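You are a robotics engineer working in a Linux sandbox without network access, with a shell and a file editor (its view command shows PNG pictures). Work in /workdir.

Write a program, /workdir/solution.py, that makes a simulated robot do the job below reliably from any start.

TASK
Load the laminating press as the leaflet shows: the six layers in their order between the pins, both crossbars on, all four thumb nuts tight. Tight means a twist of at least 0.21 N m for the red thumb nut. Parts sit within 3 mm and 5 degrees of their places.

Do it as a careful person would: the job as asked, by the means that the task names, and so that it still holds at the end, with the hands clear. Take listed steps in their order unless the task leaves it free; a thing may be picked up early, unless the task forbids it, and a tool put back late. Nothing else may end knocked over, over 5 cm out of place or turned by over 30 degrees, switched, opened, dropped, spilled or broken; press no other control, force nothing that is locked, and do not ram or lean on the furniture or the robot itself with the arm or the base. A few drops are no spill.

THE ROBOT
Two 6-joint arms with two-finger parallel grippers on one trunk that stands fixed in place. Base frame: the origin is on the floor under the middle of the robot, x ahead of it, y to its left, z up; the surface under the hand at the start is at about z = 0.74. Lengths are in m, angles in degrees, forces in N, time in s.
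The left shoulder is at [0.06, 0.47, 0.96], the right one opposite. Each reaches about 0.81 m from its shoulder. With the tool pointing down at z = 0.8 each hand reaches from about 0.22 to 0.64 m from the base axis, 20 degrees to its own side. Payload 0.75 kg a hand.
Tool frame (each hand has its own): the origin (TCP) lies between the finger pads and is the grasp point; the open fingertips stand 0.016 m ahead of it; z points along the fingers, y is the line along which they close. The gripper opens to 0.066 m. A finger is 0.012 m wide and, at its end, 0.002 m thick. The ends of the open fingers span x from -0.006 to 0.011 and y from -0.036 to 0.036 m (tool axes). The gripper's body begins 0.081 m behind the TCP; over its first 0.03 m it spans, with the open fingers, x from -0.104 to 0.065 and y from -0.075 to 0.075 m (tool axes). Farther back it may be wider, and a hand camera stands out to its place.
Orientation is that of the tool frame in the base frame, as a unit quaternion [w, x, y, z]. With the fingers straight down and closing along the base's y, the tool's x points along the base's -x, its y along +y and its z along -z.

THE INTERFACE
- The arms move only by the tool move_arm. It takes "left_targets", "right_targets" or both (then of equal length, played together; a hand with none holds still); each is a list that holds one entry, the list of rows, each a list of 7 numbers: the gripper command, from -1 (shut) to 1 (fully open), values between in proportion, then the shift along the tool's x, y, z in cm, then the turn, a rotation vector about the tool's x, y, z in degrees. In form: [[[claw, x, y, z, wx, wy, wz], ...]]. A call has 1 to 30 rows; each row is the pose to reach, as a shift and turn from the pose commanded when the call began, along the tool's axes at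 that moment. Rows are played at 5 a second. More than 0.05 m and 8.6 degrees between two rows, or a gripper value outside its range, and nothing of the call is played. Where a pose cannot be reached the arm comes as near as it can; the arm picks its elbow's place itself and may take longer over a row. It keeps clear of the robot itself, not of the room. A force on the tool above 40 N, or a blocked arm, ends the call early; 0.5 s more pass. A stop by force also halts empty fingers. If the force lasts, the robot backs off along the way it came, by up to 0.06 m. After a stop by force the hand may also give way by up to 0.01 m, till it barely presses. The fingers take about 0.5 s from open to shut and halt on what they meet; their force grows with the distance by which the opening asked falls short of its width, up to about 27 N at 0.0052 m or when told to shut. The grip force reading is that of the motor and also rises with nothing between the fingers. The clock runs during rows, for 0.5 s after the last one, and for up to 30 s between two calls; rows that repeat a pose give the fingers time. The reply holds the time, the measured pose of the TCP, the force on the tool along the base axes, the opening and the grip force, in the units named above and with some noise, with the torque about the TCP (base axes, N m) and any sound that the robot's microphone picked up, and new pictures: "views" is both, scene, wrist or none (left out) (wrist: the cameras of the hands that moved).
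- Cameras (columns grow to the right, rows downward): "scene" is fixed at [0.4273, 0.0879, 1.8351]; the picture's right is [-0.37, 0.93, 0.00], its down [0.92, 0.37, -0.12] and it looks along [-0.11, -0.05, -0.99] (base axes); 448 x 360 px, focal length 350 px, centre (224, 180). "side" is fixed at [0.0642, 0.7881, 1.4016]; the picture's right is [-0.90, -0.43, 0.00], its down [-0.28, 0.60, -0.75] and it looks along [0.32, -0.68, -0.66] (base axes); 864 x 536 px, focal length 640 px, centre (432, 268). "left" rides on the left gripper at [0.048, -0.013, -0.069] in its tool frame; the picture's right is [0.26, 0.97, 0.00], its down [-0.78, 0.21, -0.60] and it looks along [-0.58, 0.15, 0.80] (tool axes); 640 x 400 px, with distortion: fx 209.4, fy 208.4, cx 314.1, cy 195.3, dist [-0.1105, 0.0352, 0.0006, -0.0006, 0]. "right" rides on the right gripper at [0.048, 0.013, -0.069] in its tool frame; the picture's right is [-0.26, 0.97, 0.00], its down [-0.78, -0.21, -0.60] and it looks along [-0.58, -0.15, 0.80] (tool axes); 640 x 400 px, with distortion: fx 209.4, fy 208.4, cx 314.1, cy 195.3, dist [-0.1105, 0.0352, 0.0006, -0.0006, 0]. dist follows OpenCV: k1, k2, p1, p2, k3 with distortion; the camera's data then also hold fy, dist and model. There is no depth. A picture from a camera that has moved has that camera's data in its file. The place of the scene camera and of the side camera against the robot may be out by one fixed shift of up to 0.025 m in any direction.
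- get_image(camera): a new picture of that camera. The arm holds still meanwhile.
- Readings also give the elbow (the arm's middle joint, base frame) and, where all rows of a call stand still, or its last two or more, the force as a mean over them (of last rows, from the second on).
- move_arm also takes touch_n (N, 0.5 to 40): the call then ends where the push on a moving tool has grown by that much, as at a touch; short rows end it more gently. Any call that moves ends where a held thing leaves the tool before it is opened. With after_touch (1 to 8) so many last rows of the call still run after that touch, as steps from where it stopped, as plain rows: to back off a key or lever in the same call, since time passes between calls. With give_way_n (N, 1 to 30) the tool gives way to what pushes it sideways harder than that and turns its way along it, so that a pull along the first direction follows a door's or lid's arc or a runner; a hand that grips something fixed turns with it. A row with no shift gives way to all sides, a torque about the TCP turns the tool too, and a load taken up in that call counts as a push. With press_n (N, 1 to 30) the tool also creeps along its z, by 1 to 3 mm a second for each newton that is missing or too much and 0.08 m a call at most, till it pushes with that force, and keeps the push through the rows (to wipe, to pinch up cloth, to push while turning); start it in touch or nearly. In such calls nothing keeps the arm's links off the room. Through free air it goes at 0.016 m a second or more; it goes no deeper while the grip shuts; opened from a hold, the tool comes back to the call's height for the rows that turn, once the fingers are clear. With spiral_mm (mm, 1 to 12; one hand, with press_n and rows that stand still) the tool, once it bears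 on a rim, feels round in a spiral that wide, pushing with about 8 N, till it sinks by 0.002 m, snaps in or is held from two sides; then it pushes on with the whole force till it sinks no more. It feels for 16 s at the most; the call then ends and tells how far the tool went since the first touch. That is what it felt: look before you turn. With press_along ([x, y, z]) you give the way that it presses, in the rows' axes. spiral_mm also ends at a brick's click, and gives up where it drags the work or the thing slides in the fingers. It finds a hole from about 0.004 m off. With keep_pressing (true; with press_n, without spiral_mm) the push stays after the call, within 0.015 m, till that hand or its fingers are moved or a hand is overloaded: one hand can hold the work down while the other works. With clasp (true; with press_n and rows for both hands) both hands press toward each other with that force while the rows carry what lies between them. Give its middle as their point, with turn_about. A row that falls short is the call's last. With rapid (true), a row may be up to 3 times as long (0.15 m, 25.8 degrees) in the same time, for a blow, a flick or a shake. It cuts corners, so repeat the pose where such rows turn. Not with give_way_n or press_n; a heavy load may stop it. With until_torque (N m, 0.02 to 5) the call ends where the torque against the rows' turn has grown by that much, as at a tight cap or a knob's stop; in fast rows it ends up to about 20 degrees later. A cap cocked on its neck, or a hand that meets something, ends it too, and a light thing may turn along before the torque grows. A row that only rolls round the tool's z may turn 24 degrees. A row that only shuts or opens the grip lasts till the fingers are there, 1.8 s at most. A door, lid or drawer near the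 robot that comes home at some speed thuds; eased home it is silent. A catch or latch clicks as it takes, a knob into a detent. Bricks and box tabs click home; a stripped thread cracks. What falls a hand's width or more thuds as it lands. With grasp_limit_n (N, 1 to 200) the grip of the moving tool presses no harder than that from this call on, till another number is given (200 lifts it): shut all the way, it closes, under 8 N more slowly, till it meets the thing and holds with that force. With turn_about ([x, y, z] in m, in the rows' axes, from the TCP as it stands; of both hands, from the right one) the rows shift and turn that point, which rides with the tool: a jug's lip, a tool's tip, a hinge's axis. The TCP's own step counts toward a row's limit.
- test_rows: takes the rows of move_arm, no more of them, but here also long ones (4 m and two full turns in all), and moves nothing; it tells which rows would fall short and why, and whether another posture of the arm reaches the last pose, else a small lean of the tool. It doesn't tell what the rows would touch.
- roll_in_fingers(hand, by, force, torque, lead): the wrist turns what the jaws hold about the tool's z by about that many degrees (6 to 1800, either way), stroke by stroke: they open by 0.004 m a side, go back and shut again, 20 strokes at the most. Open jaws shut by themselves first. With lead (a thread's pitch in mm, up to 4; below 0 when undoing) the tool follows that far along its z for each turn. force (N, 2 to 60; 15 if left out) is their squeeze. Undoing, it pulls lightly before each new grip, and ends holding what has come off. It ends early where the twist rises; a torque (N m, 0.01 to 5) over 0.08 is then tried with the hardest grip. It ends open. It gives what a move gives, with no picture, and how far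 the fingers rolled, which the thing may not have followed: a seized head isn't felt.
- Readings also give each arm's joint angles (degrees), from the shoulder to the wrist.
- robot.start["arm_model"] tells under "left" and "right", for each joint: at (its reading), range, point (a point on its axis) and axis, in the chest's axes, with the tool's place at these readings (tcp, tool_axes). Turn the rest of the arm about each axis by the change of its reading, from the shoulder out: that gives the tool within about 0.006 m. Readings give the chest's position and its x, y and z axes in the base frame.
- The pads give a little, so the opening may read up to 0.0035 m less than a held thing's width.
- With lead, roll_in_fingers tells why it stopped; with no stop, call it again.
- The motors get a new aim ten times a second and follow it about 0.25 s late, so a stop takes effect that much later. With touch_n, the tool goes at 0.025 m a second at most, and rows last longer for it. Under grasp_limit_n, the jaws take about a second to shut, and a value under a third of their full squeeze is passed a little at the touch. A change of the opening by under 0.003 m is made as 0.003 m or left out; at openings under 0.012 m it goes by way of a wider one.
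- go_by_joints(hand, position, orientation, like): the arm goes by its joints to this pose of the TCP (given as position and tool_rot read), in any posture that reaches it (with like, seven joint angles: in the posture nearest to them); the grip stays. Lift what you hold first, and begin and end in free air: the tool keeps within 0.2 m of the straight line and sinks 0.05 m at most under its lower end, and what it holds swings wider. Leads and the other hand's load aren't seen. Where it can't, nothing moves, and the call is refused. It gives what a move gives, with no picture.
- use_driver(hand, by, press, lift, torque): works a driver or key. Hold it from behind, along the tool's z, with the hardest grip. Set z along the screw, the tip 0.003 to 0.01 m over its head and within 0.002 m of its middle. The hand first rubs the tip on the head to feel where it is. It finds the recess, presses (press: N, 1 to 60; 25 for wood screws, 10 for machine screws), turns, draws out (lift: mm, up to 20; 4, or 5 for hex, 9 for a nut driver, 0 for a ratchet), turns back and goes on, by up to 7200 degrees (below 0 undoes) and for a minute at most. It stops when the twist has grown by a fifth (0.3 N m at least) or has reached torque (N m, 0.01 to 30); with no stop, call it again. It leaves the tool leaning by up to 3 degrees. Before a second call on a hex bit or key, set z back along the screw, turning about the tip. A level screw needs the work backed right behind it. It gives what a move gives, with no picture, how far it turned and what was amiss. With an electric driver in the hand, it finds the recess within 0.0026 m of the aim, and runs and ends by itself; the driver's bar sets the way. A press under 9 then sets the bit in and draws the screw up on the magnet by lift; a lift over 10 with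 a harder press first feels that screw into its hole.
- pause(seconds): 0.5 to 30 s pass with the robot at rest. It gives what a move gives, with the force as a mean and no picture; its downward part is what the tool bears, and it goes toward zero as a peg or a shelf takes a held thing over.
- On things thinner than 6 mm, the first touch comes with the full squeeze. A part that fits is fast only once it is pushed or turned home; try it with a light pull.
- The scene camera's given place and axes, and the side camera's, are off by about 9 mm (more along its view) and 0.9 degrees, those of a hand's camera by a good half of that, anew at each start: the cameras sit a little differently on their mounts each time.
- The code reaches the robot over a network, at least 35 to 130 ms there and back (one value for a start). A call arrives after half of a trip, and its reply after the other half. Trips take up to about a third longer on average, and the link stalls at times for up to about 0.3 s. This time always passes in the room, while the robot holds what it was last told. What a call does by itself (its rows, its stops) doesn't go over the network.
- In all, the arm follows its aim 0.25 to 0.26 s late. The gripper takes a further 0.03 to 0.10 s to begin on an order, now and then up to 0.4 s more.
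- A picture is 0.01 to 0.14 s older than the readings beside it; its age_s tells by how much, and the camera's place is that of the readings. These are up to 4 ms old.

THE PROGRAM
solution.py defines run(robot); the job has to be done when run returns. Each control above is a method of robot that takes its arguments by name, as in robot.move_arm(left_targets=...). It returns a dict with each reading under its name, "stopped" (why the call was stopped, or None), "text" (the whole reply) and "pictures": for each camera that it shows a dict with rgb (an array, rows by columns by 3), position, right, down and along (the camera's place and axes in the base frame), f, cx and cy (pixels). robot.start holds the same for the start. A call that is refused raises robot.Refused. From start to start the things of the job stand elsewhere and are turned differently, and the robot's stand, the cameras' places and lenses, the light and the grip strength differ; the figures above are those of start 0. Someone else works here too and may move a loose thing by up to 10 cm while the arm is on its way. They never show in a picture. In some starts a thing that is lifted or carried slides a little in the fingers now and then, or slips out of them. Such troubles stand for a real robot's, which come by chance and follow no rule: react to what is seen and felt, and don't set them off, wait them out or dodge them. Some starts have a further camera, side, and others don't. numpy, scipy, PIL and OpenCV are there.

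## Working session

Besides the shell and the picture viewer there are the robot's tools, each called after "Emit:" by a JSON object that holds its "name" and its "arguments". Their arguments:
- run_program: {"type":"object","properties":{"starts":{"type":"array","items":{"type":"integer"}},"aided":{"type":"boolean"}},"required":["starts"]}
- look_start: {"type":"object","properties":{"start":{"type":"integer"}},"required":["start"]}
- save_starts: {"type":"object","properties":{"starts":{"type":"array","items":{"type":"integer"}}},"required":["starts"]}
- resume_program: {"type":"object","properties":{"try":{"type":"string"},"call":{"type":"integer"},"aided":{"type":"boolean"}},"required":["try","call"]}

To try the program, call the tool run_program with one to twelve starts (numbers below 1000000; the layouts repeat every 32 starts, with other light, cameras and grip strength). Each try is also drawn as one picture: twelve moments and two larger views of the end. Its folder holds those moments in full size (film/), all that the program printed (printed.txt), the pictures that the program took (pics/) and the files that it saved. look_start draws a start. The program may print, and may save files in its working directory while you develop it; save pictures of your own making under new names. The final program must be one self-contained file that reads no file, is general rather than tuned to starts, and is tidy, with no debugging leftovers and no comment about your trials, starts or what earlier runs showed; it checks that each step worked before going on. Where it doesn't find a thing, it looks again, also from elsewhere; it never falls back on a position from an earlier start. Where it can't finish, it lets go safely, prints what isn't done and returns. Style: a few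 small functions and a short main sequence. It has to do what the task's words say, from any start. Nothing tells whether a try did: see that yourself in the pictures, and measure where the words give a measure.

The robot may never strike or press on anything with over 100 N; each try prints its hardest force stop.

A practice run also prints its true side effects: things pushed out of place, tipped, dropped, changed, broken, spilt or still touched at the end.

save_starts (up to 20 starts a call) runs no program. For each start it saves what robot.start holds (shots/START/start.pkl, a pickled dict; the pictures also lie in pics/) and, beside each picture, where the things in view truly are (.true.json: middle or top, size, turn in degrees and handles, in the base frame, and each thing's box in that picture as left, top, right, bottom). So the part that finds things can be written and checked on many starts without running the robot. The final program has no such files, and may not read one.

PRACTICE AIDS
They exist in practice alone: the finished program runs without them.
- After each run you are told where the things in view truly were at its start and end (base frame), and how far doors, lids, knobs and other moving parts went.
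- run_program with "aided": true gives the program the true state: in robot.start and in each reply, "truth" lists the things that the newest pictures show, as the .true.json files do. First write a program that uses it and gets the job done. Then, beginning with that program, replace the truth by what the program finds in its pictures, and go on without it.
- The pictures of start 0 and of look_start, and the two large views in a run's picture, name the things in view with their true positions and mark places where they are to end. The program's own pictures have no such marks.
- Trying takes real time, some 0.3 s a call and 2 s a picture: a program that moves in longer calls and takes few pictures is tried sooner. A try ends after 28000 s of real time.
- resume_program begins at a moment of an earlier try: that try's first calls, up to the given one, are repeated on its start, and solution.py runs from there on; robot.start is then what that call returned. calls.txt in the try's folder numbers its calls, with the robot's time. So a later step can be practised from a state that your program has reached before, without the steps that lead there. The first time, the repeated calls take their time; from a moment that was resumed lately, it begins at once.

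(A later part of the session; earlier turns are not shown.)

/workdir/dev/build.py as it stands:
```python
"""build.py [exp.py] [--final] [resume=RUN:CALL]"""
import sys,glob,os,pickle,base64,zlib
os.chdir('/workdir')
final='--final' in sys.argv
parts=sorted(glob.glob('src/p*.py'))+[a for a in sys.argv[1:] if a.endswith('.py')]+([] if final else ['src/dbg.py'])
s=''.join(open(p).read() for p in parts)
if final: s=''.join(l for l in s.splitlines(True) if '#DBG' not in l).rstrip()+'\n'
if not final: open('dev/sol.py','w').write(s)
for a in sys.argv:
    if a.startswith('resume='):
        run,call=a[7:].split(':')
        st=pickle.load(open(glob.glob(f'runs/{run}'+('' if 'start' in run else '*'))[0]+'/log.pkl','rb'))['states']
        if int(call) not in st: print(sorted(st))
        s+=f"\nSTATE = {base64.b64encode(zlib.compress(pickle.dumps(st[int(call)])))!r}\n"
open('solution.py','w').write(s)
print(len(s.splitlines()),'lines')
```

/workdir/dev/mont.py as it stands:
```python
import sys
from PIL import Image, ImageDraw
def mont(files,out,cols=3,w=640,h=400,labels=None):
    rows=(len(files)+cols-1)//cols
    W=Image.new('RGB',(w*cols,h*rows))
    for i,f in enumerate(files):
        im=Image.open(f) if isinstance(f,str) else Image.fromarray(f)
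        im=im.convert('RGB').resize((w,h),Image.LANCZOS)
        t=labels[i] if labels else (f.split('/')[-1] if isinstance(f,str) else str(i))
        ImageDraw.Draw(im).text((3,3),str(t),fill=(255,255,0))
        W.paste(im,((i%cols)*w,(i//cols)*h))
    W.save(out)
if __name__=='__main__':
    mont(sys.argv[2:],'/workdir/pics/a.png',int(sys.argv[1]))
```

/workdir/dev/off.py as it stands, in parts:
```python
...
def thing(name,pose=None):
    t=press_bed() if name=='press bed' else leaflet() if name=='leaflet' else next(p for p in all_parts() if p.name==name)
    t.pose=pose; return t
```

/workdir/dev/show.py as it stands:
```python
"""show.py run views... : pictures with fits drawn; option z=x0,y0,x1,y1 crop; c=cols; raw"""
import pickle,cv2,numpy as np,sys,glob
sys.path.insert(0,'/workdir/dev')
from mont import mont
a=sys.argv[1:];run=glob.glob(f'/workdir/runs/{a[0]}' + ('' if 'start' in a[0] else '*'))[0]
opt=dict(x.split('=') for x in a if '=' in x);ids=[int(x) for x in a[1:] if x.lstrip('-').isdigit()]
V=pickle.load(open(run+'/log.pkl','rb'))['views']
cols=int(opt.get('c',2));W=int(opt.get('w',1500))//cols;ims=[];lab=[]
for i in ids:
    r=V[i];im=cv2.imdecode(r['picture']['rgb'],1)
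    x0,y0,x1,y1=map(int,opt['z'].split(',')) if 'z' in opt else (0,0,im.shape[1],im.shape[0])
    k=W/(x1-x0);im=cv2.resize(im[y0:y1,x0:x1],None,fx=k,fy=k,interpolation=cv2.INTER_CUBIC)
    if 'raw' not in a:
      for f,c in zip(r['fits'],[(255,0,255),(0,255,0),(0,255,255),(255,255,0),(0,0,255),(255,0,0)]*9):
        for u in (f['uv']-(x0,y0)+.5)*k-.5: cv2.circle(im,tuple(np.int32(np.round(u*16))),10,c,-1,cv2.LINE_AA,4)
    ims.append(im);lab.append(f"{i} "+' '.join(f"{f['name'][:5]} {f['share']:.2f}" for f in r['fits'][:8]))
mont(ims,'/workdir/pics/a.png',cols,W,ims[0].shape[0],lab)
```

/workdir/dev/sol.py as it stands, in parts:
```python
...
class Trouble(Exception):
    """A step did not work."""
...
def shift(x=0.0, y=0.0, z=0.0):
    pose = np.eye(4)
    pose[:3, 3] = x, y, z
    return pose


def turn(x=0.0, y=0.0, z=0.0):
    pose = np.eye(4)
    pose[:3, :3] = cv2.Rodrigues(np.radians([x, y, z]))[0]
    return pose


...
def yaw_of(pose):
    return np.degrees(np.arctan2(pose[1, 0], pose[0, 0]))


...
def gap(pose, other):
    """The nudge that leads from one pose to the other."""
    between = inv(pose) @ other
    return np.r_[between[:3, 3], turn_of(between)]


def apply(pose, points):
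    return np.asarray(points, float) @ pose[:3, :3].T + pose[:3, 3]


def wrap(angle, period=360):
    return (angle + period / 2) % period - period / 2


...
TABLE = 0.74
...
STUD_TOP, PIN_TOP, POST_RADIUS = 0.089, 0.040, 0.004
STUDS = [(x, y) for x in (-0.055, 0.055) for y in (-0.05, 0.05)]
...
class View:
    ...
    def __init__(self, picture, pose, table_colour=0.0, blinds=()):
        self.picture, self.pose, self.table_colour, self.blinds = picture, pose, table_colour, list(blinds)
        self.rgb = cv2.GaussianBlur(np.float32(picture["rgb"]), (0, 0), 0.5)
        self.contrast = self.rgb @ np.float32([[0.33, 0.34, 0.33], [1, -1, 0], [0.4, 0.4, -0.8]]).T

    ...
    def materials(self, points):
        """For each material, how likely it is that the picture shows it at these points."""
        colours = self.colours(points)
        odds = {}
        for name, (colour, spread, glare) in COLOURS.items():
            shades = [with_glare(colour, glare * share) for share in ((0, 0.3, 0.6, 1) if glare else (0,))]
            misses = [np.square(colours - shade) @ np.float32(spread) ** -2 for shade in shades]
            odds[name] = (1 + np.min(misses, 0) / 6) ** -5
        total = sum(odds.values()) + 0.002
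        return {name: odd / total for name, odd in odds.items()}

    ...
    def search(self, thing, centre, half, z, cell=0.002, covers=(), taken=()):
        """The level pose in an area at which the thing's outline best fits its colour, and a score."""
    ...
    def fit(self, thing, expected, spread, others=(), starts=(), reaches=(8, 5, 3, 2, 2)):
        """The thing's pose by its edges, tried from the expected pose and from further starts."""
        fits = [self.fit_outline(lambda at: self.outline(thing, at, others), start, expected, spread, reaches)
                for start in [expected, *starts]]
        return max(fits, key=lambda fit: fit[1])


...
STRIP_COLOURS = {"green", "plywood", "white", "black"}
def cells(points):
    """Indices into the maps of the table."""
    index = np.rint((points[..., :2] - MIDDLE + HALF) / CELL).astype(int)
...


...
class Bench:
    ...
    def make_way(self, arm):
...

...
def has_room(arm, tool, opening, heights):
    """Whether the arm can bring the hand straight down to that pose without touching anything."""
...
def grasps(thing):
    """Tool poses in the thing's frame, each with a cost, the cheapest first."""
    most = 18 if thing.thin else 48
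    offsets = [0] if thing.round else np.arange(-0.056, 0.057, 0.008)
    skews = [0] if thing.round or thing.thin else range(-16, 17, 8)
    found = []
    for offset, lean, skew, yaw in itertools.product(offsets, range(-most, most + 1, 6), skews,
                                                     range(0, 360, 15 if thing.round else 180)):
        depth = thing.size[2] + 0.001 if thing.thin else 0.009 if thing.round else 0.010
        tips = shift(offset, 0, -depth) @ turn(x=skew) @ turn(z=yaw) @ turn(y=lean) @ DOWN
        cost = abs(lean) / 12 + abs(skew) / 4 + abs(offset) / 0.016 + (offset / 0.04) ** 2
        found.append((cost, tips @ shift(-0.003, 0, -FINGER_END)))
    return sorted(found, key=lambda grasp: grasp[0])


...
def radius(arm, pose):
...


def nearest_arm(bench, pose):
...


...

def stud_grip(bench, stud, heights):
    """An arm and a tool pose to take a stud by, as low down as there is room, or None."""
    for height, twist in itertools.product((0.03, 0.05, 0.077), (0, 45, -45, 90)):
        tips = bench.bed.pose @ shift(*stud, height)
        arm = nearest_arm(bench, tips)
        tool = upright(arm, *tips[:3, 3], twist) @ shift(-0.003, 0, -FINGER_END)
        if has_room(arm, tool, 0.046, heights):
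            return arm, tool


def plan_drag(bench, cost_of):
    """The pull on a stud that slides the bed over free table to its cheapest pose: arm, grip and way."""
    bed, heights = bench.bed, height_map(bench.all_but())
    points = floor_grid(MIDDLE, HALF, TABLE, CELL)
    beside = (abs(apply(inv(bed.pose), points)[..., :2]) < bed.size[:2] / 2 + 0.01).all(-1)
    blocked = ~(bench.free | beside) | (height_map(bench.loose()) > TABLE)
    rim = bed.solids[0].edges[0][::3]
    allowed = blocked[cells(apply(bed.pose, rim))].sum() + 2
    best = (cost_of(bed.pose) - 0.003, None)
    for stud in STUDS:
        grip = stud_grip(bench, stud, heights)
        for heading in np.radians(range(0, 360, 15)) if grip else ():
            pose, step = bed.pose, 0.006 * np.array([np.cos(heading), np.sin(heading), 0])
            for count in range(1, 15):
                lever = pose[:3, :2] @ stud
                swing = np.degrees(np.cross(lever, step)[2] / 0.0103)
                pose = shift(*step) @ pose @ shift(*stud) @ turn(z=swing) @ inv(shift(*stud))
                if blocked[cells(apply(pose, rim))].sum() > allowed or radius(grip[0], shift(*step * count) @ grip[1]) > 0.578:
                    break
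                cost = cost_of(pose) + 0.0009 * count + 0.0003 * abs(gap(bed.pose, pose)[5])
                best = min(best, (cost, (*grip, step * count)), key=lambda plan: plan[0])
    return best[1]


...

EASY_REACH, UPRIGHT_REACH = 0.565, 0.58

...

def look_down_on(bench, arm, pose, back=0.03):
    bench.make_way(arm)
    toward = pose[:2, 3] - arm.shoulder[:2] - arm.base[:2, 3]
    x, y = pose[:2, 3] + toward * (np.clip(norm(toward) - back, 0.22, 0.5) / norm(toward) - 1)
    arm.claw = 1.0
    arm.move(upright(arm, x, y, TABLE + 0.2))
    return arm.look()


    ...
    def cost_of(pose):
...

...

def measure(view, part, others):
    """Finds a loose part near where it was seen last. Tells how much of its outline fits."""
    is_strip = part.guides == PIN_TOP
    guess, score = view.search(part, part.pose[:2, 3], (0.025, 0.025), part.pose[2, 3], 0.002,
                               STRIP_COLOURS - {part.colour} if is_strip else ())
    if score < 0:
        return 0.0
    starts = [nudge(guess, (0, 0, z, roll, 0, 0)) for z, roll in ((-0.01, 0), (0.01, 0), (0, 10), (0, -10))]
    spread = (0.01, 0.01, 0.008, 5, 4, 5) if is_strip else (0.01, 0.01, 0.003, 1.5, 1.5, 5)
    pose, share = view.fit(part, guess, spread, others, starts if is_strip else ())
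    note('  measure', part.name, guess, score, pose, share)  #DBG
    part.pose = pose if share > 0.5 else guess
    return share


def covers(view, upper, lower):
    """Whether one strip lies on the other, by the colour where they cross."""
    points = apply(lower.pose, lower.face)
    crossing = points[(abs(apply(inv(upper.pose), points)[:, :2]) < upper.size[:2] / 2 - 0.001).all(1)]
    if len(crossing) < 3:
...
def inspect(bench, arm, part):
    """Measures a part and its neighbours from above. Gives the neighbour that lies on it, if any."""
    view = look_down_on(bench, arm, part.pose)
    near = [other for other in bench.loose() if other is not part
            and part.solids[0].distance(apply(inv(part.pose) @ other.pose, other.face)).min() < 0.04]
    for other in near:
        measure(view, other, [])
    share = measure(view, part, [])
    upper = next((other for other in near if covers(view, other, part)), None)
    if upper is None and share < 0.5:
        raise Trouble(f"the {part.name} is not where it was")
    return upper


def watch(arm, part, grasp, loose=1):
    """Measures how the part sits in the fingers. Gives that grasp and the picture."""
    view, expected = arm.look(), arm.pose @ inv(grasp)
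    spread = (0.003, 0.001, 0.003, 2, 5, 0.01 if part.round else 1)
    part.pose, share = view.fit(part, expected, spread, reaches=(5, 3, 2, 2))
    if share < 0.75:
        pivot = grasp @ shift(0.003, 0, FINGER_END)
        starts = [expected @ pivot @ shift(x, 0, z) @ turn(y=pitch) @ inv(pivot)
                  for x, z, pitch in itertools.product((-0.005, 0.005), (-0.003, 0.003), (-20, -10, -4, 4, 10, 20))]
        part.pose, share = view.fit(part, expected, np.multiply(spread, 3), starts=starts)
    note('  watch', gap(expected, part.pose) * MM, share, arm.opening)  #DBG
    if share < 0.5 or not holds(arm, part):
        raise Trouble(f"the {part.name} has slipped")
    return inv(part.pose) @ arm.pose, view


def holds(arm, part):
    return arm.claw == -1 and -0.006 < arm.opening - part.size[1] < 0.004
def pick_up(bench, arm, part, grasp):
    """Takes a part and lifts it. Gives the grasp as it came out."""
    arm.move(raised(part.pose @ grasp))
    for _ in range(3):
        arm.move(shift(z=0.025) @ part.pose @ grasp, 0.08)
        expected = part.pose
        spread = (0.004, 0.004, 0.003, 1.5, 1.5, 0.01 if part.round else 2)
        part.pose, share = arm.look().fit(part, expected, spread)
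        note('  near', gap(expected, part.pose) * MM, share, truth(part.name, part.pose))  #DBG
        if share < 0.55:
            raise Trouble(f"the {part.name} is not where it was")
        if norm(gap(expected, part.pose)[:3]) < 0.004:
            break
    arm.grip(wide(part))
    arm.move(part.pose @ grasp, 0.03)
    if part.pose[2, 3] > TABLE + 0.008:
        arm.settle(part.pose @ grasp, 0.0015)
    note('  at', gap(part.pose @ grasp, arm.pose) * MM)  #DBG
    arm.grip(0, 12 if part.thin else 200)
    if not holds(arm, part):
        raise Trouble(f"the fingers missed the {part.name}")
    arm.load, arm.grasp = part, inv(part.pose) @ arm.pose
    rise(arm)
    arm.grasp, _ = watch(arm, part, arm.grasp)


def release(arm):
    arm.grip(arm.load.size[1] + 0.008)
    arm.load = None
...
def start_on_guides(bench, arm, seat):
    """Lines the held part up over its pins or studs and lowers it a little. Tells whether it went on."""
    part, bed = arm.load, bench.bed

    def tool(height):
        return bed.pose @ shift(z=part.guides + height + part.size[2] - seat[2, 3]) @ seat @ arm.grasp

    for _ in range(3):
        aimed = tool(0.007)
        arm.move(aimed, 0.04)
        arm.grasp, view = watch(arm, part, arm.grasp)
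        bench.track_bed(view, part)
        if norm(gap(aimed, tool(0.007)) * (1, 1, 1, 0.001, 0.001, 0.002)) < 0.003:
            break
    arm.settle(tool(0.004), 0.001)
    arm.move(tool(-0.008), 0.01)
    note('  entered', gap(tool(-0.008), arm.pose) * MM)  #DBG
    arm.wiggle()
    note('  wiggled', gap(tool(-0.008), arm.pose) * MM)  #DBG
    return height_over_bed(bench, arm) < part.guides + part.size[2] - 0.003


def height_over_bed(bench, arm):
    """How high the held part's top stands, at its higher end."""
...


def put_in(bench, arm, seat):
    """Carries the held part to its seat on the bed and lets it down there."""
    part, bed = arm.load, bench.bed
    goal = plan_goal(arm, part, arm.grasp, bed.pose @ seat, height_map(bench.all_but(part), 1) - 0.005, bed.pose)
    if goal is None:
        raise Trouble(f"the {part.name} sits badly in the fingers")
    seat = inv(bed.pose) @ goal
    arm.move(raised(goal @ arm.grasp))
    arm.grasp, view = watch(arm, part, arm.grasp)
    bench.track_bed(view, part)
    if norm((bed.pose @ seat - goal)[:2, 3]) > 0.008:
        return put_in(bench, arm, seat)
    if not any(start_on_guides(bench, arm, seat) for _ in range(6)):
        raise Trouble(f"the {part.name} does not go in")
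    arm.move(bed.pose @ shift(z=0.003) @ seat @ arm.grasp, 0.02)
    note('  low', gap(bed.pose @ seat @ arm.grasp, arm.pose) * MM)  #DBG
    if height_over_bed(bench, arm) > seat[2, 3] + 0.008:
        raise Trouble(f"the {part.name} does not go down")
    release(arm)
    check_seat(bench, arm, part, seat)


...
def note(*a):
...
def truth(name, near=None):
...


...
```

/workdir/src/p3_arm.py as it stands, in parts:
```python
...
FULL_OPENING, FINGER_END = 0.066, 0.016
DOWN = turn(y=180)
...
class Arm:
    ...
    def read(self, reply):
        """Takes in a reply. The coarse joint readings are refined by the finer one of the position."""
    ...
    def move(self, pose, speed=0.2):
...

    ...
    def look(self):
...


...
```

Emit:
{"name": "run_program", "arguments": {"starts": [2,3], "aided": true}}

```text
start 2: the program ran to its end; ended at 272 s after 103 calls; force stops 0; side effects: none; picture: runs/020_start2/film.png
truly, at the start (base frame, m): press bed middle [0.429, -0.03, 0.8], turned -82.0 degrees; cork pad middle [0.477, 0.235, 0.756], turned -90.0 degrees; green backing strip middle [0.327, -0.365, 0.755], turned -81.0 degrees; plywood core middle [0.315, 0.314, 0.763], turned -64.0 degrees; white laminate strip middle [0.317, 0.234, 0.755], turned -90.0 degrees; cork pad middle [0.49, -0.339, 0.756], turned -81.0 degrees; black caul middle [0.37, -0.327, 0.764], turned 74.0 degrees; beech crossbar middle [0.603, 0.034, 0.749], turned -105.0 degrees; beech crossbar middle [0.612, -0.121, 0.749], turned -108.0 degrees; red thumb nut middle [0.691, 0.283, 0.749], turned 111.0 degrees; red thumb nut middle [0.56, 0.288, 0.749], turned -54.0 degrees; red thumb nut middle [0.619, -0.243, 0.749], turned -119.0 degrees; red thumb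 nut middle [0.679, -0.249, 0.749], turned -100.0 degrees; batten rest middle [0.397, 0.234, 0.747], turned -90.0 degrees; batten rest middle [0.411, -0.352, 0.747], turned -81.0 degrees
truly, at the end (base frame, m): press bed middle [0.429, -0.03, 0.8], turned -82.0 degrees; cork pad middle [0.477, 0.235, 0.756], turned -90.0 degrees; green backing strip middle [0.327, -0.365, 0.755], turned -81.0 degrees; plywood core middle [0.315, 0.314, 0.763], turned -64.0 degrees; white laminate strip middle [0.317, 0.234, 0.755], turned -90.0 degrees; cork pad middle [0.43, -0.029, 0.772], turned -82.0 degrees; black caul middle [0.37, -0.327, 0.764], turned 74.0 degrees; beech crossbar middle [0.603, 0.034, 0.749], turned -105.0 degrees; beech crossbar middle [0.612, -0.121, 0.749], turned -108.0 degrees; red thumb nut middle [0.691, 0.283, 0.749], turned 111.0 degrees; red thumb nut middle [0.56, 0.288, 0.749], turned -54.0 degrees; red thumb nut middle [0.619, -0.243, 0.749], turned -119.0 degrees; red thumb nut middle [0.679, -0.249, 0.749], turned -100.0 degrees; batten rest middle [0.411, -0.352, 0.747], turned -81.0 degrees
TROUBLE 68 the black caul is not where it was
TROUBLE 75 the black caul is not where it was
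TROUBLE 82 the black caul is not where it was
TROUBLE 89 the black caul is not where it was
TROUBLE 96 the black caul is not where it was
TROUBLE 103 the black caul is not where it was
<run_path>.Trouble: the black caul is not where it was

start 3: the program ran to its end; ended at 685 s after 267 calls; force stops 0; side effects: none; picture: runs/020_start3/film.png
truly, at the start (base frame, m): press bed middle [0.465, 0.014, 0.8], turned -91.0 degrees; cork pad middle [0.469, 0.316, 0.756], turned -84.0 degrees; green backing strip middle [0.324, -0.252, 0.755], turned -90.0 degrees; plywood core middle [0.293, 0.368, 0.763], turned 113.0 degrees; white laminate strip middle [0.31, 0.299, 0.755], turned -84.0 degrees; cork pad middle [0.489, -0.254, 0.756], turned -90.0 degrees; black caul middle [0.371, -0.277, 0.764], turned -93.0 degrees; beech crossbar middle [0.621, 0.105, 0.749], turned -93.0 degrees; beech crossbar middle [0.593, -0.082, 0.749], turned -77.0 degrees; red thumb nut middle [0.64, 0.287, 0.749], turned -104.0 degrees; red thumb nut middle [0.577, 0.23, 0.749], turned -69.0 degrees; red thumb nut middle [0.574, -0.211, 0.749], turned 112.0 degrees; red thumb nut middle [0.6, -0.366, 0.749], turned 37.0 degrees; batten rest middle [0.409, -0.253, 0.747], turned -90.0 degrees; batten rest middle [0.39, 0.308, 0.747], turned -84.0 degrees; leaflet middle [0.771, -0.115, 0.873], turned -95.0 degrees
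truly, at the end (base frame, m): press bed middle [0.331, 0.024, 0.8], turned -88.0 degrees; cork pad middle [0.568, 0.377, 0.742], turned -91.0 degrees; green backing strip middle [0.324, -0.252, 0.755], turned -90.0 degrees; plywood core middle [0.293, 0.368, 0.763], turned 113.0 degrees; white laminate strip middle [0.31, 0.299, 0.755], turned -84.0 degrees; cork pad middle [0.331, 0.024, 0.772], turned -88.0 degrees; black caul middle [0.371, -0.277, 0.764], turned -93.0 degrees; beech crossbar middle [0.621, 0.105, 0.749], turned -93.0 degrees; beech crossbar middle [0.593, -0.082, 0.749], turned -77.0 degrees; red thumb nut middle [0.64, 0.287, 0.749], turned -104.0 degrees; red thumb nut middle [0.577, 0.23, 0.749], turned -69.0 degrees; red thumb nut middle [0.574, -0.211, 0.749], turned 112.0 degrees; red thumb nut middle [0.6, -0.366, 0.749], turned 37.0 degrees; batten rest middle [0.409, -0.253, 0.747], turned -90.0 degrees
TROUBLE 48 the left arm was stopped on its way
TROUBLE 102 the cork pad does not go down
TROUBLE 126 the right arm was stopped on its way
TROUBLE 190 the cork pad sits badly in the fingers
TROUBLE 232 the green backing strip cannot be gripped
TROUBLE 239 the green backing strip cannot be gripped
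TROUBLE 246 the green backing strip cannot be gripped
TROUBLE 253 the green backing strip cannot be gripped
TROUBLE 260 the green backing strip cannot be gripped
TROUBLE 267 the green backing strip cannot be gripped
<run_path>.Trouble: the green backing strip cannot be gripped
```

```bash
cd /workdir && grep -v calib runs/020_start2/trace.txt | head -48 | cut -c1-200; echo; grep -v -E 'calib|scene' runs/020_start3/trace.txt | head -120 | cut -c1-250
```

```text
7 v0: scene bed <0.4486 -0.0509 0.7624 y97.0 t0.0> 0.7255 0.9233
7 v0: scene cork pad <0.5010 0.2110 0.7590 y90.0 t0.0> 0.6716
7 v0: scene green backing strip <0.3450 -0.3860 0.7560 y99.0 t0.0> 0.5835
7 v0: scene plywood core <0.3390 0.2890 0.7690 y114.0 t0.0> 0.8141
7 v0: scene white laminate strip <0.3390 0.2110 0.7560 y90.0 t0.0> 0.4865
7 v0: scene cork pad <0.5100 -0.3620 0.7590 y99.0 t0.0> 0.6593
7 v0: scene black caul <0.3900 -0.3440 0.7720 y75.0 t0.0> 0.5884
7 v0: scene crossbar <0.6290 -0.1440 0.7580 y72.0 t0.0> 0.8034
7 v0: scene crossbar <0.6230 0.0120 0.7580 y75.0 t0.0> 0.7368
7 v0: scene thumb nut <0.6360 -0.2660 0.7580 y0.0 t0.0> 0.8438
7 v0: scene thumb nut <0.6960 -0.2720 0.7580 y0.0 t0.0> 0.8302
7 v0: scene thumb nut <0.5820 0.2620 0.7580 y0.0 t0.0> 0.8144
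7 v0: scene thumb nut <0.7110 0.2560 0.7580 y0.0 t0.0> 0.7819
20 v6: bias [-0.31 -0.27 -0.15 3.55 2.41 -0.35] [0.0327 -0.013 -0.0011] [0. -0.0001 -0. -0.0915 0.0233 0.0192]
36 v12: bias [-1.33 -0.13 -0.26 2.30 -1.25 -2.43] [0.0096 -0.0188 -0.0018] [-0.0002 -0.0002 -0. -0.0752 0.15 0.10]
38 v13:   measure black caul <0.3970 -0.3490 0.7720 y78.0 t0.0> 0.2466 <0.3957 -0.3483 0.7721 y78.3 t9.4> 0.4994
38 v13:   measure cork pad <0.5070 -0.3610 0.7590 y99.0 t0.0> 0.8293 <0.5071 -0.3604 0.7588 y98.6 t0.3> 0.961
38 v13: PLAN cork pad right 0.456 0.5792 0.1582 <0.0030 0.0000 0.0100 y180.0 t0.0> None
41 v14:   near [0.16 -0.16 -0.14 0.21 -0.35 -0.0234] 0.9877 [([0.49, -0.339, 0.756], -81.0, 0)]
43 v14:   at [-0.10 -0.30 -0.13 -0.10 0.25 0.0326]
48 v15:   watch [0.16 -0.68 0.62 -0.18 0.0438 -0.0443] 1 0.0493
50 v16:   watch [-0.55 0.0219 -0.20 -0.15 -0.23 -0.0136] 0.9659 0.0493
50 v16:   bed [0.26 -0.14 -0.41 0.31 0.11 0.0598] 0.9115
52 v17:   watch [0.80 -0.12 0.26 1.37 0.24 0.0022] 0.9805 0.0493
52 v17:   bed [0.0943 -0.41 0.0281 0.30 0.0683 -0.0461] 0.8576
55 v17:   entered [-0.70 -0.57 -3.34 -0.18 -0.0168 -0.019]
56 v17:   wiggled [0.16 0.76 6.13 -0.18 -0.0314 0.0556]
57 v18:   watch [-1.05 -0.19 2.68 -1.24 -2.28 0.0717] 0.9426 0.0493
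57 v18:   depth 7.442
58 v18:   low [0.0174 -0.72 -5.08 0.24 -0.0625 -0.0704]
59 v19:   watch [0.29 0.40 -3.79 -1.00 -0.19 -0.0227] 1 0.0493
59 v19:   depth 38.28
64 v20:   bed [-0.31 0.74 0.15 -0.10 0.0512 -0.0195] 0.8528
64 v20: SEATED cork pad [0.57 -0.64 -0.29 -0.0136 0.0436 -0.0643] 0.7216 0.9211 [([0.43, -0.029, 0.772], -82.0, 0)]
66 v21:   measure green backing strip <0.3440 -0.3850 0.7560 y99.0 t0.0> 0.4876 <0.3439 -0.3852 0.7558 y98.5 t0.4> 0.8535
66 v21: PLAN green backing strip right 0.2933 0.5791 0 None black caul
68 v22:   measure green backing strip <0.3449 -0.3842 0.7558 y99.0 t0.0> 0.5399 <0.3444 -0.3843 0.7556 y98.5 t1.5> 0.8601
68 v22: TROUBLE the black caul is not where it was
71 v23: scene bed <0.4486 -0.0510 0.7697 y97.0 t0.0> 0.4727 0.9412
71 v23: scene white laminate strip <0.3390 0.2110 0.7560 y90.0 t0.0> 0.4854
73 v24:   measure green backing strip <0.3440 -0.3850 0.7560 y99.0 t0.0> 0.4616 <0.3443 -0.3850 0.7560 y98.4 t0.8> 0.8627
73 v24: PLAN green backing strip right 0.2937 0.5791 0 None black caul
75 v25:   measure green backing strip <0.3453 -0.3860 0.7560 y99.0 t0.0> 0.5677 <0.3446 -0.3847 0.7553 y98.6 t1.1> 0.8626
75 v25: TROUBLE the black caul is not where it was
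78 v26: scene bed <0.4486 -0.0510 0.7696 y97.0 t0.0> 0.4715 0.9392
78 v26: scene white laminate strip <0.3390 0.2110 0.7560 y90.0 t0.0> 0.4869
80 v27:   measure green backing strip <0.3440 -0.3850 0.7560 y99.0 t0.0> 0.4719 <0.3441 -0.3847 0.7561 y98.4 t0.9> 0.8616
80 v27: PLAN green backing strip right 0.2936 0.5791 0 None black caul

20 v6: bias [-1.44 0.18 -0.92 3.24 -2.19 1.21] [-0.0469 0.0163 -0.0028] [0.0002 -0.0001 0. -0.094 -0.0859 -0.0708]
36 v12: bias [0.48 -0.11 0.19 -0.17 0.90 -0.11] [-0.0224 0.0129 -0.0005] [0.0001 0.0001 -0. 0.0989 -0.0412 -0.0312]
42 v13:   bed [-0.11 0.13 0.14 0.15 0.0522 0.0249] 0.7963
48 v13:   TEXT move_arm stopped in row 25 (left hand): the held thing left the tool; the commanded pose is now the measured one
48 v13: TROUBLE the left arm was stopped on its way
58 v15:   bed [-0.91 -0.53 0.23 -0.0368 -0.0637 0.10] 0.8549
64 v15:   pulled [-9.30 -5.48 3.57] 0.0073
65 v15:   pulled [1.65 -1.09 3.62] 0.0073
66 v15:   pulled [1.66 -0.68 3.51] 0.0073
72 v16:   bed [2.25 -0.11 -0.12 -0.0659 0.0431 0.68] 0.2272
72 v16:   bed [-1.29 0.91 -0.13 0.10 -0.11 0.91] 0.8344
72 v16: DRAGGED left [-0.0464 -0.0124 0.] <0.4003 0.0419 0.7705 y99.2 t0.0> <0.3616 0.0449 0.7704 y111.9 t0.1> 1.146
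78 v18:   measure cork pad <0.4370 0.3330 0.7590 y96.0 t0.0> 0.7559 <0.4380 0.3355 0.7522 y96.8 t6.1> 0.9286
78 v18: PLAN cork pad left 0.4509 0.5616 0.121 <-0.0030 0.0000 0.0100 y-0.0 t0.0> None
81 v19:   near [-3.57 1.85 5.47 0.48 -0.0253 0.067] 0.7878 [([0.469, 0.316, 0.756], -84.0, 0)]
83 v20:   near [-0.84 -0.0989 -0.93 1.19 -0.11 0.0496] 0.8868 [([0.469, 0.316, 0.756], -84.0, 0)]
85 v20:   at [-0.40 0.65 -1.60 -0.16 -0.16 -0.0754]
90 v21:   watch [0.22 -2.39 1.91 3.60 0.20 0.0938] 0.9232 0.0493
92 v22:   watch [0.50 -0.0801 0.15 0.67 0.0132 -0.0428] 0.9578 0.0493
92 v22:   bed [-1.26 -0.18 0.18 -0.0307 0.23 -0.0787] 0.7609
94 v23:   watch [0.26 -0.0434 0.20 0.50 0.0111 -0.0255] 0.9115 0.0493
94 v23:   bed [0.21 0.21 -0.81 -0.30 0.004 0.22] 0.8014
98 v23:   entered [-0.34 0.54 -0.59 0.0605 -0.0432 -0.0049]
99 v23:   wiggled [0.52 -0.57 3.10 -0.26 0.22 0.0503]
100 v24:   watch [0.0878 0.0375 -0.13 -0.50 1.74 -0.13] 0.9741 0.0493
100 v24:   depth 8.596
101 v24:   low [0.0657 0.16 -4.42 -0.11 -0.0489 0.14]
102 v25:   watch [-0.37 0.017 0.23 -1.03 -2.12 -0.22] 1 0.0493
102 v25:   depth 31.73
102 v25: TROUBLE the cork pad does not go down
106 v26:   watch [-0.53 0.0181 -0.24 -0.21 1.10 0.19] 0.9852 0.0493
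118 v28:   bed [-0.66 -0.27 -0.10 -0.046 0.15 -0.0761] 0.8162
125 v28:   pulled [-7.02 7.78 3.95] 0
126 v28:   TEXT move_arm stopped in row 11 (right hand): the held thing left the tool; the commanded pose is now the measured one
126 v28: TROUBLE the right arm was stopped on its way
136 v30:   bed [-1.39 -1.52 -0.35 0.0453 0.056 -0.0484] 0.8537
142 v30:   pulled [-4.10 -2.86 0.20] 0.0073
143 v30:   pulled [-0.29 1.04 0.11] 0.0073
144 v30:   pulled [1.71 1.88 0.14] 0.0073
150 v31:   bed [-2.94 -0.30 0.0282 -0.0753 0.12 -0.82] 0.8708
150 v31: DRAGGED right [-0.0085 -0.0085 0.] <0.3174 0.0613 0.7705 y94.0 t0.0> <0.3094 0.0499 0.7705 y93.2 t0.1> 1.145
157 v33:   bed [-0.67 -0.96 0.12 -0.0629 0.14 -0.21] 0.8658
163 v33:   pulled [-3.38 -1.97 0.96] 0.0073
164 v33:   pulled [-1.66 -0.20 0.89] 0.0073
165 v33:   pulled [1.25 1.96 0.67] 0.0073
171 v34:   bed [-2.12 -0.17 -0.13 0.0078 0.0918 -0.81] 0.8493
171 v34: DRAGGED right [-0.0085 -0.0085 0.] <0.3085 0.0503 0.7705 y93.3 t0.0> <0.3003 0.0398 0.7704 y92.5 t0.1> 1.13
178 v36:   measure cork pad <0.4610 -0.2380 0.7590 y90.0 t0.0> 0.7539 <0.4632 -0.2395 0.7512 y90.2 t5.9> 0.9479
178 v36: PLAN cork pad right 0.4779 0.5619 0.1179 <0.0030 0.0000 0.0100 y180.0 t0.0> None
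181 v37:   near [4.18 2.17 5.42 0.59 0.0932 0.0287] 0.8313 [([0.489, -0.254, 0.756], -90.0, 0)]
183 v38:   near [0.85 -0.25 0.11 1.09 -0.0064 -0.0153] 0.8619 [([0.489, -0.254, 0.756], -90.0, 0)]
185 v38:   at [-0.59 -0.77 0.92 0.0463 -0.16 0.0978]
190 v39:   watch [-1.17 -0.86 1.28 3.41 0.24 -0.0308] 0.9797 0.0493
190 v39: TROUBLE the cork pad sits badly in the fingers
193 v40:   watch [-0.82 -0.0379 0.15 0.46 -0.19 0.0492] 0.9893 0.0493
203 v42:   measure thumb nut <0.5730 -0.3500 0.7580 y0.0 t0.0> 0.6599 <0.5739 -0.3489 0.7565 y-0.2 t0.1> 1
203 v42:   measure cork pad <0.4500 -0.4220 0.7590 y30.0 t0.0> 0.7753 <0.4522 -0.4268 0.7422 y30.3 t2.2> 1
203 v42: PLAN cork pad right 0.4156 0.562 0.04777 <0.0030 0.0000 0.0100 y180.0 t0.0> None
206 v43:   near [0.92 0.57 1.65 1.30 1.00 -0.24] 1 [([0.479, -0.442, 0.742], -151.0, 0)]
208 v43:   at [-0.67 -0.15 -1.86 0.30 -0.21 -0.38]
213 v44:   watch [0.26 2.88 -0.0648 0.48 0.0055 -0.0691] 1 0.0493
215 v45:   watch [0.18 0.0136 -0.0898 -0.33 -0.0159 0.004] 0.9269 0.0493
215 v45:   bed [-0.58 -0.70 -0.12 0.0964 -0.0076 -0.0248] 0.8297
217 v46:   watch [-0.53 0.0179 0.0519 0.10 -0.0555 0.034] 0.9863 0.0493
217 v46:   bed [0.33 -0.12 -0.36 0.0217 -0.01 -0.0766] 0.8225
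219 v46:   entered [-0.63 -0.28 0.53 0.0127 -0.12 -0.19]
220 v46:   wiggled [1.02 -0.0351 4.61 -0.31 0.24 0.0324]
221 v47:   watch [0.15 0.0384 -0.22 -0.87 -5.07 0.0514] 0.9938 0.0493
221 v47:   depth 4.376
222 v47:   low [0.81 0.44 -2.08 -0.0505 0.11 -0.12]
223 v48:   watch [-0.15 -0.0348 0.14 0.25 -0.41 0.004] 1 0.0493
223 v48:   depth 37.18
228 v49:   bed [-0.38 0.0191 0.0287 -0.13 0.14 -0.0191] 0.8335
228 v49: SEATED cork pad [-0.11 -0.87 -0.38 -0.0132 -0.0136 -0.0023] 0.9856 0.9594 [([0.331, 0.024, 0.772], -88.0, 0)]
230 v50:   measure black caul <0.3460 -0.2600 0.7720 y87.0 t0.0> 0.09285 <0.3444 -0.2608 0.7719 y88.1 t2.3> 0.997
230 v50:   measure green backing strip <0.2950 -0.2370 0.7560 y90.0 t0.0> 0.8352 <0.2968 -0.2416 0.7514 y91.8 t10.5> 0.9621
230 v50: PLAN green backing strip right 0.337 0.5618 99 None None
232 v51:   measure green backing strip <0.2958 -0.2386 0.7514 y90.0 t0.0> 0.8227 <0.2967 -0.2423 0.7499 y91.8 t10.5> 0.9764
232 v51: ASIDE green backing strip <0.3140 -0.4880 0.7420 y120.0 t0.0> 99
232 v51: TROUBLE the green backing strip cannot be gripped
237 v53:   measure green backing strip <0.2960 -0.2370 0.7560 y90.0 t0.0> 0.849 <0.2969 -0.2416 0.7507 y91.7 t10.0> 0.9614
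237 v53: PLAN green backing strip right 0.3371 0.5618 99 None None
239 v54:   measure green backing strip <0.2959 -0.2386 0.7507 y90.0 t0.0> 0.8173 <0.2969 -0.2419 0.7493 y91.8 t10.2> 0.9814
239 v54: ASIDE green backing strip <0.3380 -0.4300 0.7420 y0.0 t0.0> 99
239 v54: TROUBLE the green backing strip cannot be gripped
244 v56:   measure green backing strip <0.2960 -0.2370 0.7560 y90.0 t0.0> 0.8453 <0.2970 -0.2421 0.7509 y91.7 t10.6> 0.9682
244 v56: PLAN green backing strip right 0.3369 0.5618 99 None None
246 v57:   measure green backing strip <0.2960 -0.2391 0.7509 y90.0 t0.0> 0.8232 <0.2985 -0.2441 0.7417 y91.7 t9.1> 0.9714
246 v57: ASIDE green backing strip <0.3380 -0.4300 0.7420 y0.0 t0.0> 99
246 v57: TROUBLE the green backing strip cannot be gripped
251 v59:   measure green backing strip <0.2950 -0.2370 0.7560 y90.0 t0.0> 0.8281 <0.2966 -0.2414 0.7510 y91.8 t9.8> 0.9602
251 v59: PLAN green backing strip right 0.337 0.5618 99 None None
253 v60:   measure black caul <0.3460 -0.2620 0.7720 y87.0 t0.0> 0.03336 <0.3444 -0.2613 0.7716 y88.1 t2.3> 0.9911
253 v60:   measure green backing strip <0.2976 -0.2384 0.7510 y90.0 t0.0> 0.8348 <0.2971 -0.2422 0.7500 y91.7 t10.3> 0.9816
253 v60: ASIDE green backing strip <0.3380 -0.4300 0.7420 y0.0 t0.0> 99
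253 v60: TROUBLE the green backing strip cannot be gripped
258 v62:   measure green backing strip <0.2960 -0.2370 0.7560 y90.0 t0.0> 0.8438 <0.2967 -0.2420 0.7509 y91.7 t10.7> 0.9679
258 v62: PLAN green backing strip right 0.3368 0.5618 99 None None
260 v63:   measure green backing strip <0.2977 -0.2390 0.7509 y90.0 t0.0> 0.8237 <0.2970 -0.2420 0.7496 y91.8 t10.3> 0.9754
260 v63: ASIDE green backing strip <0.3380 -0.4300 0.7420 y0.0 t0.0> 99
260 v63: TROUBLE the green backing strip cannot be gripped
265 v65:   measure green backing strip <0.2960 -0.2370 0.7560 y90.0 t0.0> 0.8474 <0.2966 -0.2419 0.7509 y91.7 t10.6> 0.9619
265 v65: PLAN green backing strip right 0.3367 0.5618 99 None None
267 v66:   measure green backing strip <0.2976 -0.2389 0.7509 y90.0 t0.0> 0.8334 <0.2971 -0.2420 0.7495 y91.8 t10.2> 0.9784
267 v66: ASIDE green backing strip <0.3380 -0.4300 0.7420 y0.0 t0.0> 99
267 v66: TROUBLE the green backing strip cannot be gripped
Traceback (most recent call last):
  File "solution.py", line 1334, in run
    _run(Spy(robot))
    ~~~~^^^^^^^^^^^^
  File "solution.py", line 1256, in run
    attempt(bench, load_part, name, seats)
    ~~~~~~~^^^^^^^^^^^^^^^^^^^^^^^^^^^^^^^
  File "solution.py", line 1144, in attempt
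    return step(bench, *arguments)
  File "solution.py", line 1124, in load_part
    put_aside(bench, upper or part)
    ~~~~~~~~~^^^^^^^^^^^^^^^^^^^^^^
  File "solution.py", line 1102, in put_aside
    raise Trouble(f"the {part.name} cannot be gripped")
```

```bash
cd /workdir && python3 dev/mat.py 020_start2 13 22 && cp pics/a.png pics/b.png && python3 dev/show.py 020_start3 18 20 21 50 c=2
```

```text
[ 4.9335  0.0583 -0.0387]
black caul [-0.4401  0.0517 -0.0175]
cork pad [-0.0022  0.2374 -0.4497]
[ 4.9335  0.0583 -0.0387]
green backing strip [-0.286  -0.2016 -0.2077]
```

View /workdir/pics/b.png

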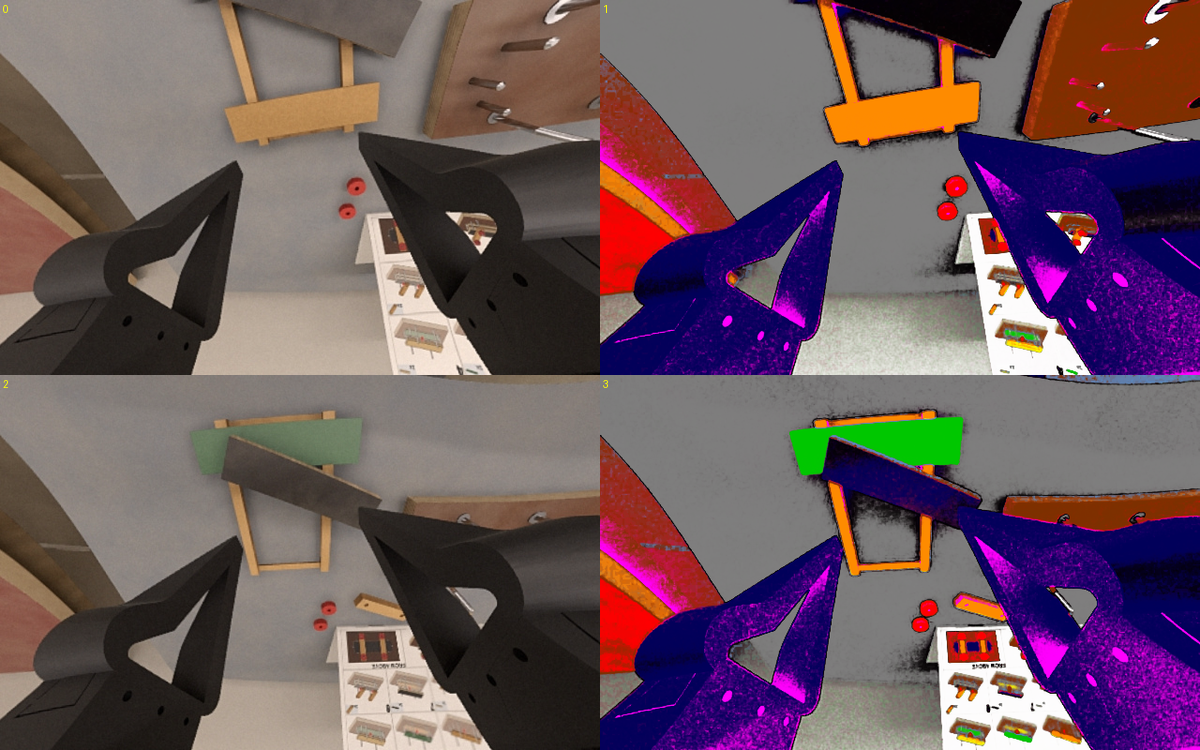

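View /workdir/pics/a.png

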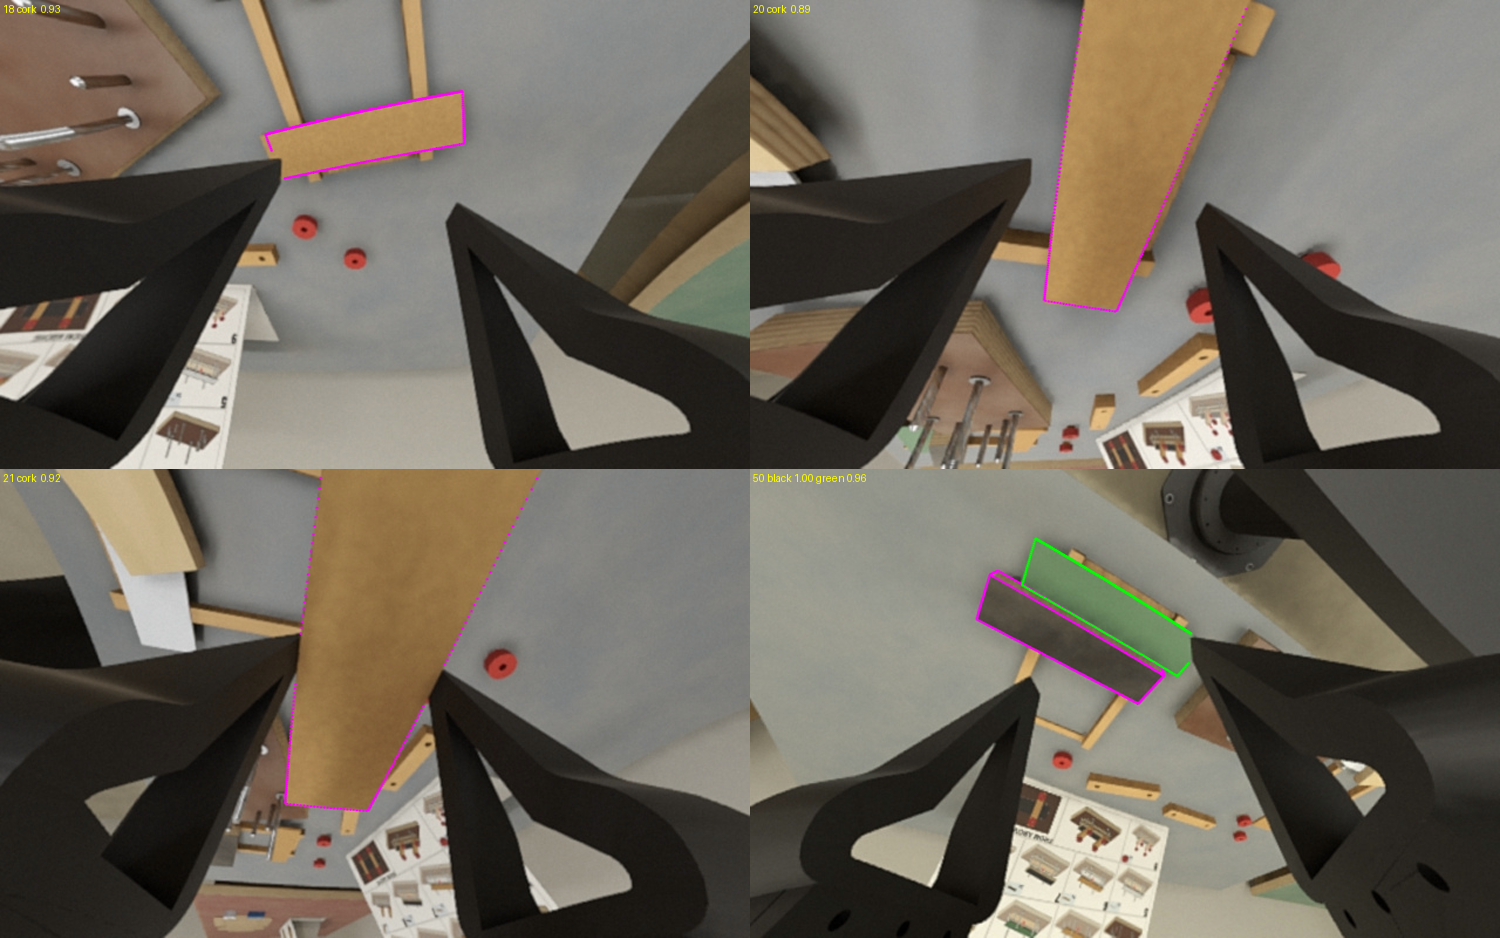

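```bash
cd /workdir && cat > dev/ed.py <<'EOF'
import glob
def rep(a,b,count=1):
    hits=[p for p in sorted(glob.glob('/workdir/src/*.py')) if a in open(p).read()]
    assert len(hits)==1,(hits,a[:80])
    s=open(hits[0]).read(); assert count==0 or s.count(a)==count,(s.count(a),a[:80])
    open(hits[0],'w').write(s.replace(a,b))
def fn(name,new):
    """replace a top-level function or a method (name starts with 4 spaces)"""
    import re
    ind=name[:len(name)-len(name.lstrip())];name=name.strip()
    pat=re.compile(r'^'+ind+r'def '+name+r'\(.*?\n(?=\n*(?:'+(r' {0,4}' if ind else '')+r'\S|\Z))',re.S|re.M)
    hits=[p for p in sorted(glob.glob('/workdir/src/p*.py')) if pat.search(open(p).read())]
    assert len(hits)==1,(hits,name)
    s=open(hits[0]).read();m=pat.search(s)
    rest=s[m.end():]
    open(hits[0],'w').write(s[:m.start()]+(new.strip('\n')+'\n'+rest if new else rest.lstrip('\n')))
EOF
cat > dev/t.py <<'EOF'
from ed import *
fn('look_down_on','''
def look_down_on(bench, arm, pose):
    """Takes a picture from above, with the thing's length across it."""
    bench.make_way(arm)
    x, y = toward = (pose[:3, 3] - arm.base[:3, 3] - arm.shoulder)[:2]
    lean = np.degrees(np.arcsin(np.clip((norm(toward) - 0.52) / 0.42, 0, 0.7))) / norm(toward)
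    swing = np.degrees(np.arctan2(y, x))
    yaw = swing + wrap(yaw_of(pose) + 90 - swing, 180)
    arm.claw = 1.0
    arm.move(shift(*pose[:2, 3], TABLE + 0.02) @ turn(y * lean, -x * lean) @ turn(z=yaw) @ DOWN @ shift(z=-0.2))
    return arm.look()
''')
fn('measure','''
def measure(view, part, others):
    """Finds a loose part near where it was seen last, level unless it is clearly not. Tells how well it fits."""
    is_strip = part.guides == PIN_TOP
    guess, score = view.search(part, part.pose[:2, 3], (0.025, 0.025), part.pose[2, 3], 0.002,
                               STRIP_COLOURS - {part.colour} if is_strip else ())
    if score < 0:
        return 0.0
    toward_eye = (view.pose - guess)[:3, 3] / (view.pose - guess)[2, 3]
    starts = [shift(*toward_eye * z) @ guess for z in (-0.014, -0.007, 0.007, 0.014)]
    pose, share = view.fit(part, guess, (0.01, 0.01, 0.008, 0.15, 1, 5), others, starts, (5, 3, 2, 2))
    tilts = [start @ turn(x=roll) for start in (guess, starts[0], starts[-1]) for roll in (-14, 0, 14)]
    tilted = view.fit(part, guess, (0.01, 0.01, 0.008, 6, 6, 5), others, tilts)
    note('  measure', part.name, guess, score, pose, share, *tilted, truth(part.name, pose))  #DBG
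    if tilted[1] > share + 0.15:
        pose, share = tilted
    part.pose = pose if share > 0.5 else guess
    return share
''')
rep('''    share = measure(view, part, [])
''','''    share = measure(view, part, [other for other in near if not other.thin])
''')
rep('''        total = sum(odds.values()) + 0.002
''','''        if self.is_close:
            odds["black"] += odds.pop("robot")
        total = sum(odds.values()) + 0.002
''')
rep('''        self.rgb = cv2.GaussianBlur''','''        self.is_close = pose[2, 3] < TABLE + 0.5  # then the hand shades what it looks at
        self.rgb = cv2.GaussianBlur''')
rep('''    if height_over_bed(bench, arm) > seat[2, 3] + 0.008:
        raise Trouble(f"the {part.name} does not go down")
''','')
fn('height_over_bed','')
rep('''    return height_over_bed(bench, arm) < part.guides + part.size[2] - 0.003
''','''    arm.grasp, _ = watch(arm, part, arm.grasp)
    highest = apply(inv(bed.pose) @ part.pose, part.face * (1, 0, 1))[:, 2].max()
    note('  depth', 1000 * (part.guides + part.size[2] - highest))  #DBG
    return highest < part.guides + part.size[2] - 0.003
''')
rep('''        raise Trouble(f"the {part.name} has slipped")
''','''        raise Trouble(f"the {part.name} has slipped")
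    if part.thin:  # it goes between the pins however it is rolled, so the hand need not make up for that
        _, y, z = part.pose[:3, :3].T @ arm.pose[:3, 1]
        part.pose = part.pose @ turn(x=np.degrees(np.arctan(z / y)))
''')
rep('''        depth = thing.size[2] + 0.001 if thing.thin else 0.009 if thing.round else 0.010
''','')
rep('''    found = []
    for offset, lean''','''    depth = min(thing.size[2] + 0.004, 0.01, max(thing.size[2], thing.pose[2, 3] - TABLE) + 0.002)
    found = []
    for offset, lean''')
fn('stud_grip','''
def stud_grip(bench, stud, heading, heights):
    """An arm and a tool pose to pull a stud that way, as low down as there is room, or None."""
    for height, side in itertools.product((0.03, 0.05, 0.077), (90, -90)):
        tips = shift(*apply(bench.bed.pose, (*stud, height))) @ turn(z=heading + side) @ DOWN
        arm, tool = nearest_arm(bench, tips), tips @ shift(-0.002, 0, -FINGER_END)
        if has_room(arm, tool, 0.046, heights):
            return arm, tool
''')
rep('''    for stud in STUDS:
        grip = stud_grip(bench, stud, heights)
        for heading in np.radians(range(0, 360, 15)) if grip else ():
            pose, step = bed.pose, 0.006 * np.array([np.cos(heading), np.sin(heading), 0])
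            for count in range(1, 15):
                lever = pose[:3, :2] @ stud
                swing = np.degrees(np.cross(lever, step)[2] / 0.0103)
                pose = shift(*step) @ pose @ shift(*stud) @ turn(z=swing) @ inv(shift(*stud))
                if blocked[cells(apply(pose, rim))].sum() > allowed or radius(grip[0], shift(*step * count) @ grip[1]) > 0.578:
                    break
                cost = cost_of(pose) + 0.0009 * count + 0.0003 * abs(gap(bed.pose, pose)[5])
                best = min(best, (cost, (*grip, step * count)), key=lambda plan: plan[0])
''','''    for stud, heading in itertools.product(STUDS, range(0, 360, 15)):
        grip = stud_grip(bench, stud, heading, heights)
        pose, step = bed.pose, 0.006 * turn(z=heading)[:3, 0]
        for count in range(1, 15) if grip else ():
            swing = np.degrees(np.cross(pose[:3, :2] @ stud, step)[2] / 0.0103)
            pose = shift(*step) @ pose @ shift(*stud) @ turn(z=swing) @ inv(shift(*stud))
            if blocked[cells(apply(pose, rim))].sum() > allowed or radius(grip[0], shift(*step * count) @ grip[1]) > 0.578:
                break
            cost = cost_of(pose) + 0.0009 * count + 0.0003 * abs(gap(bed.pose, pose)[5])
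            best = min(best, (cost, (*grip, step * count)), key=lambda plan: plan[0])
''')
rep("EASY_REACH, UPRIGHT_REACH = 0.565, 0.58","EASY_REACH, UPRIGHT_REACH = 0.56, 0.577")
EOF
python3 dev/t.py && python3 dev/build.py
```

```text
1362 lines
```

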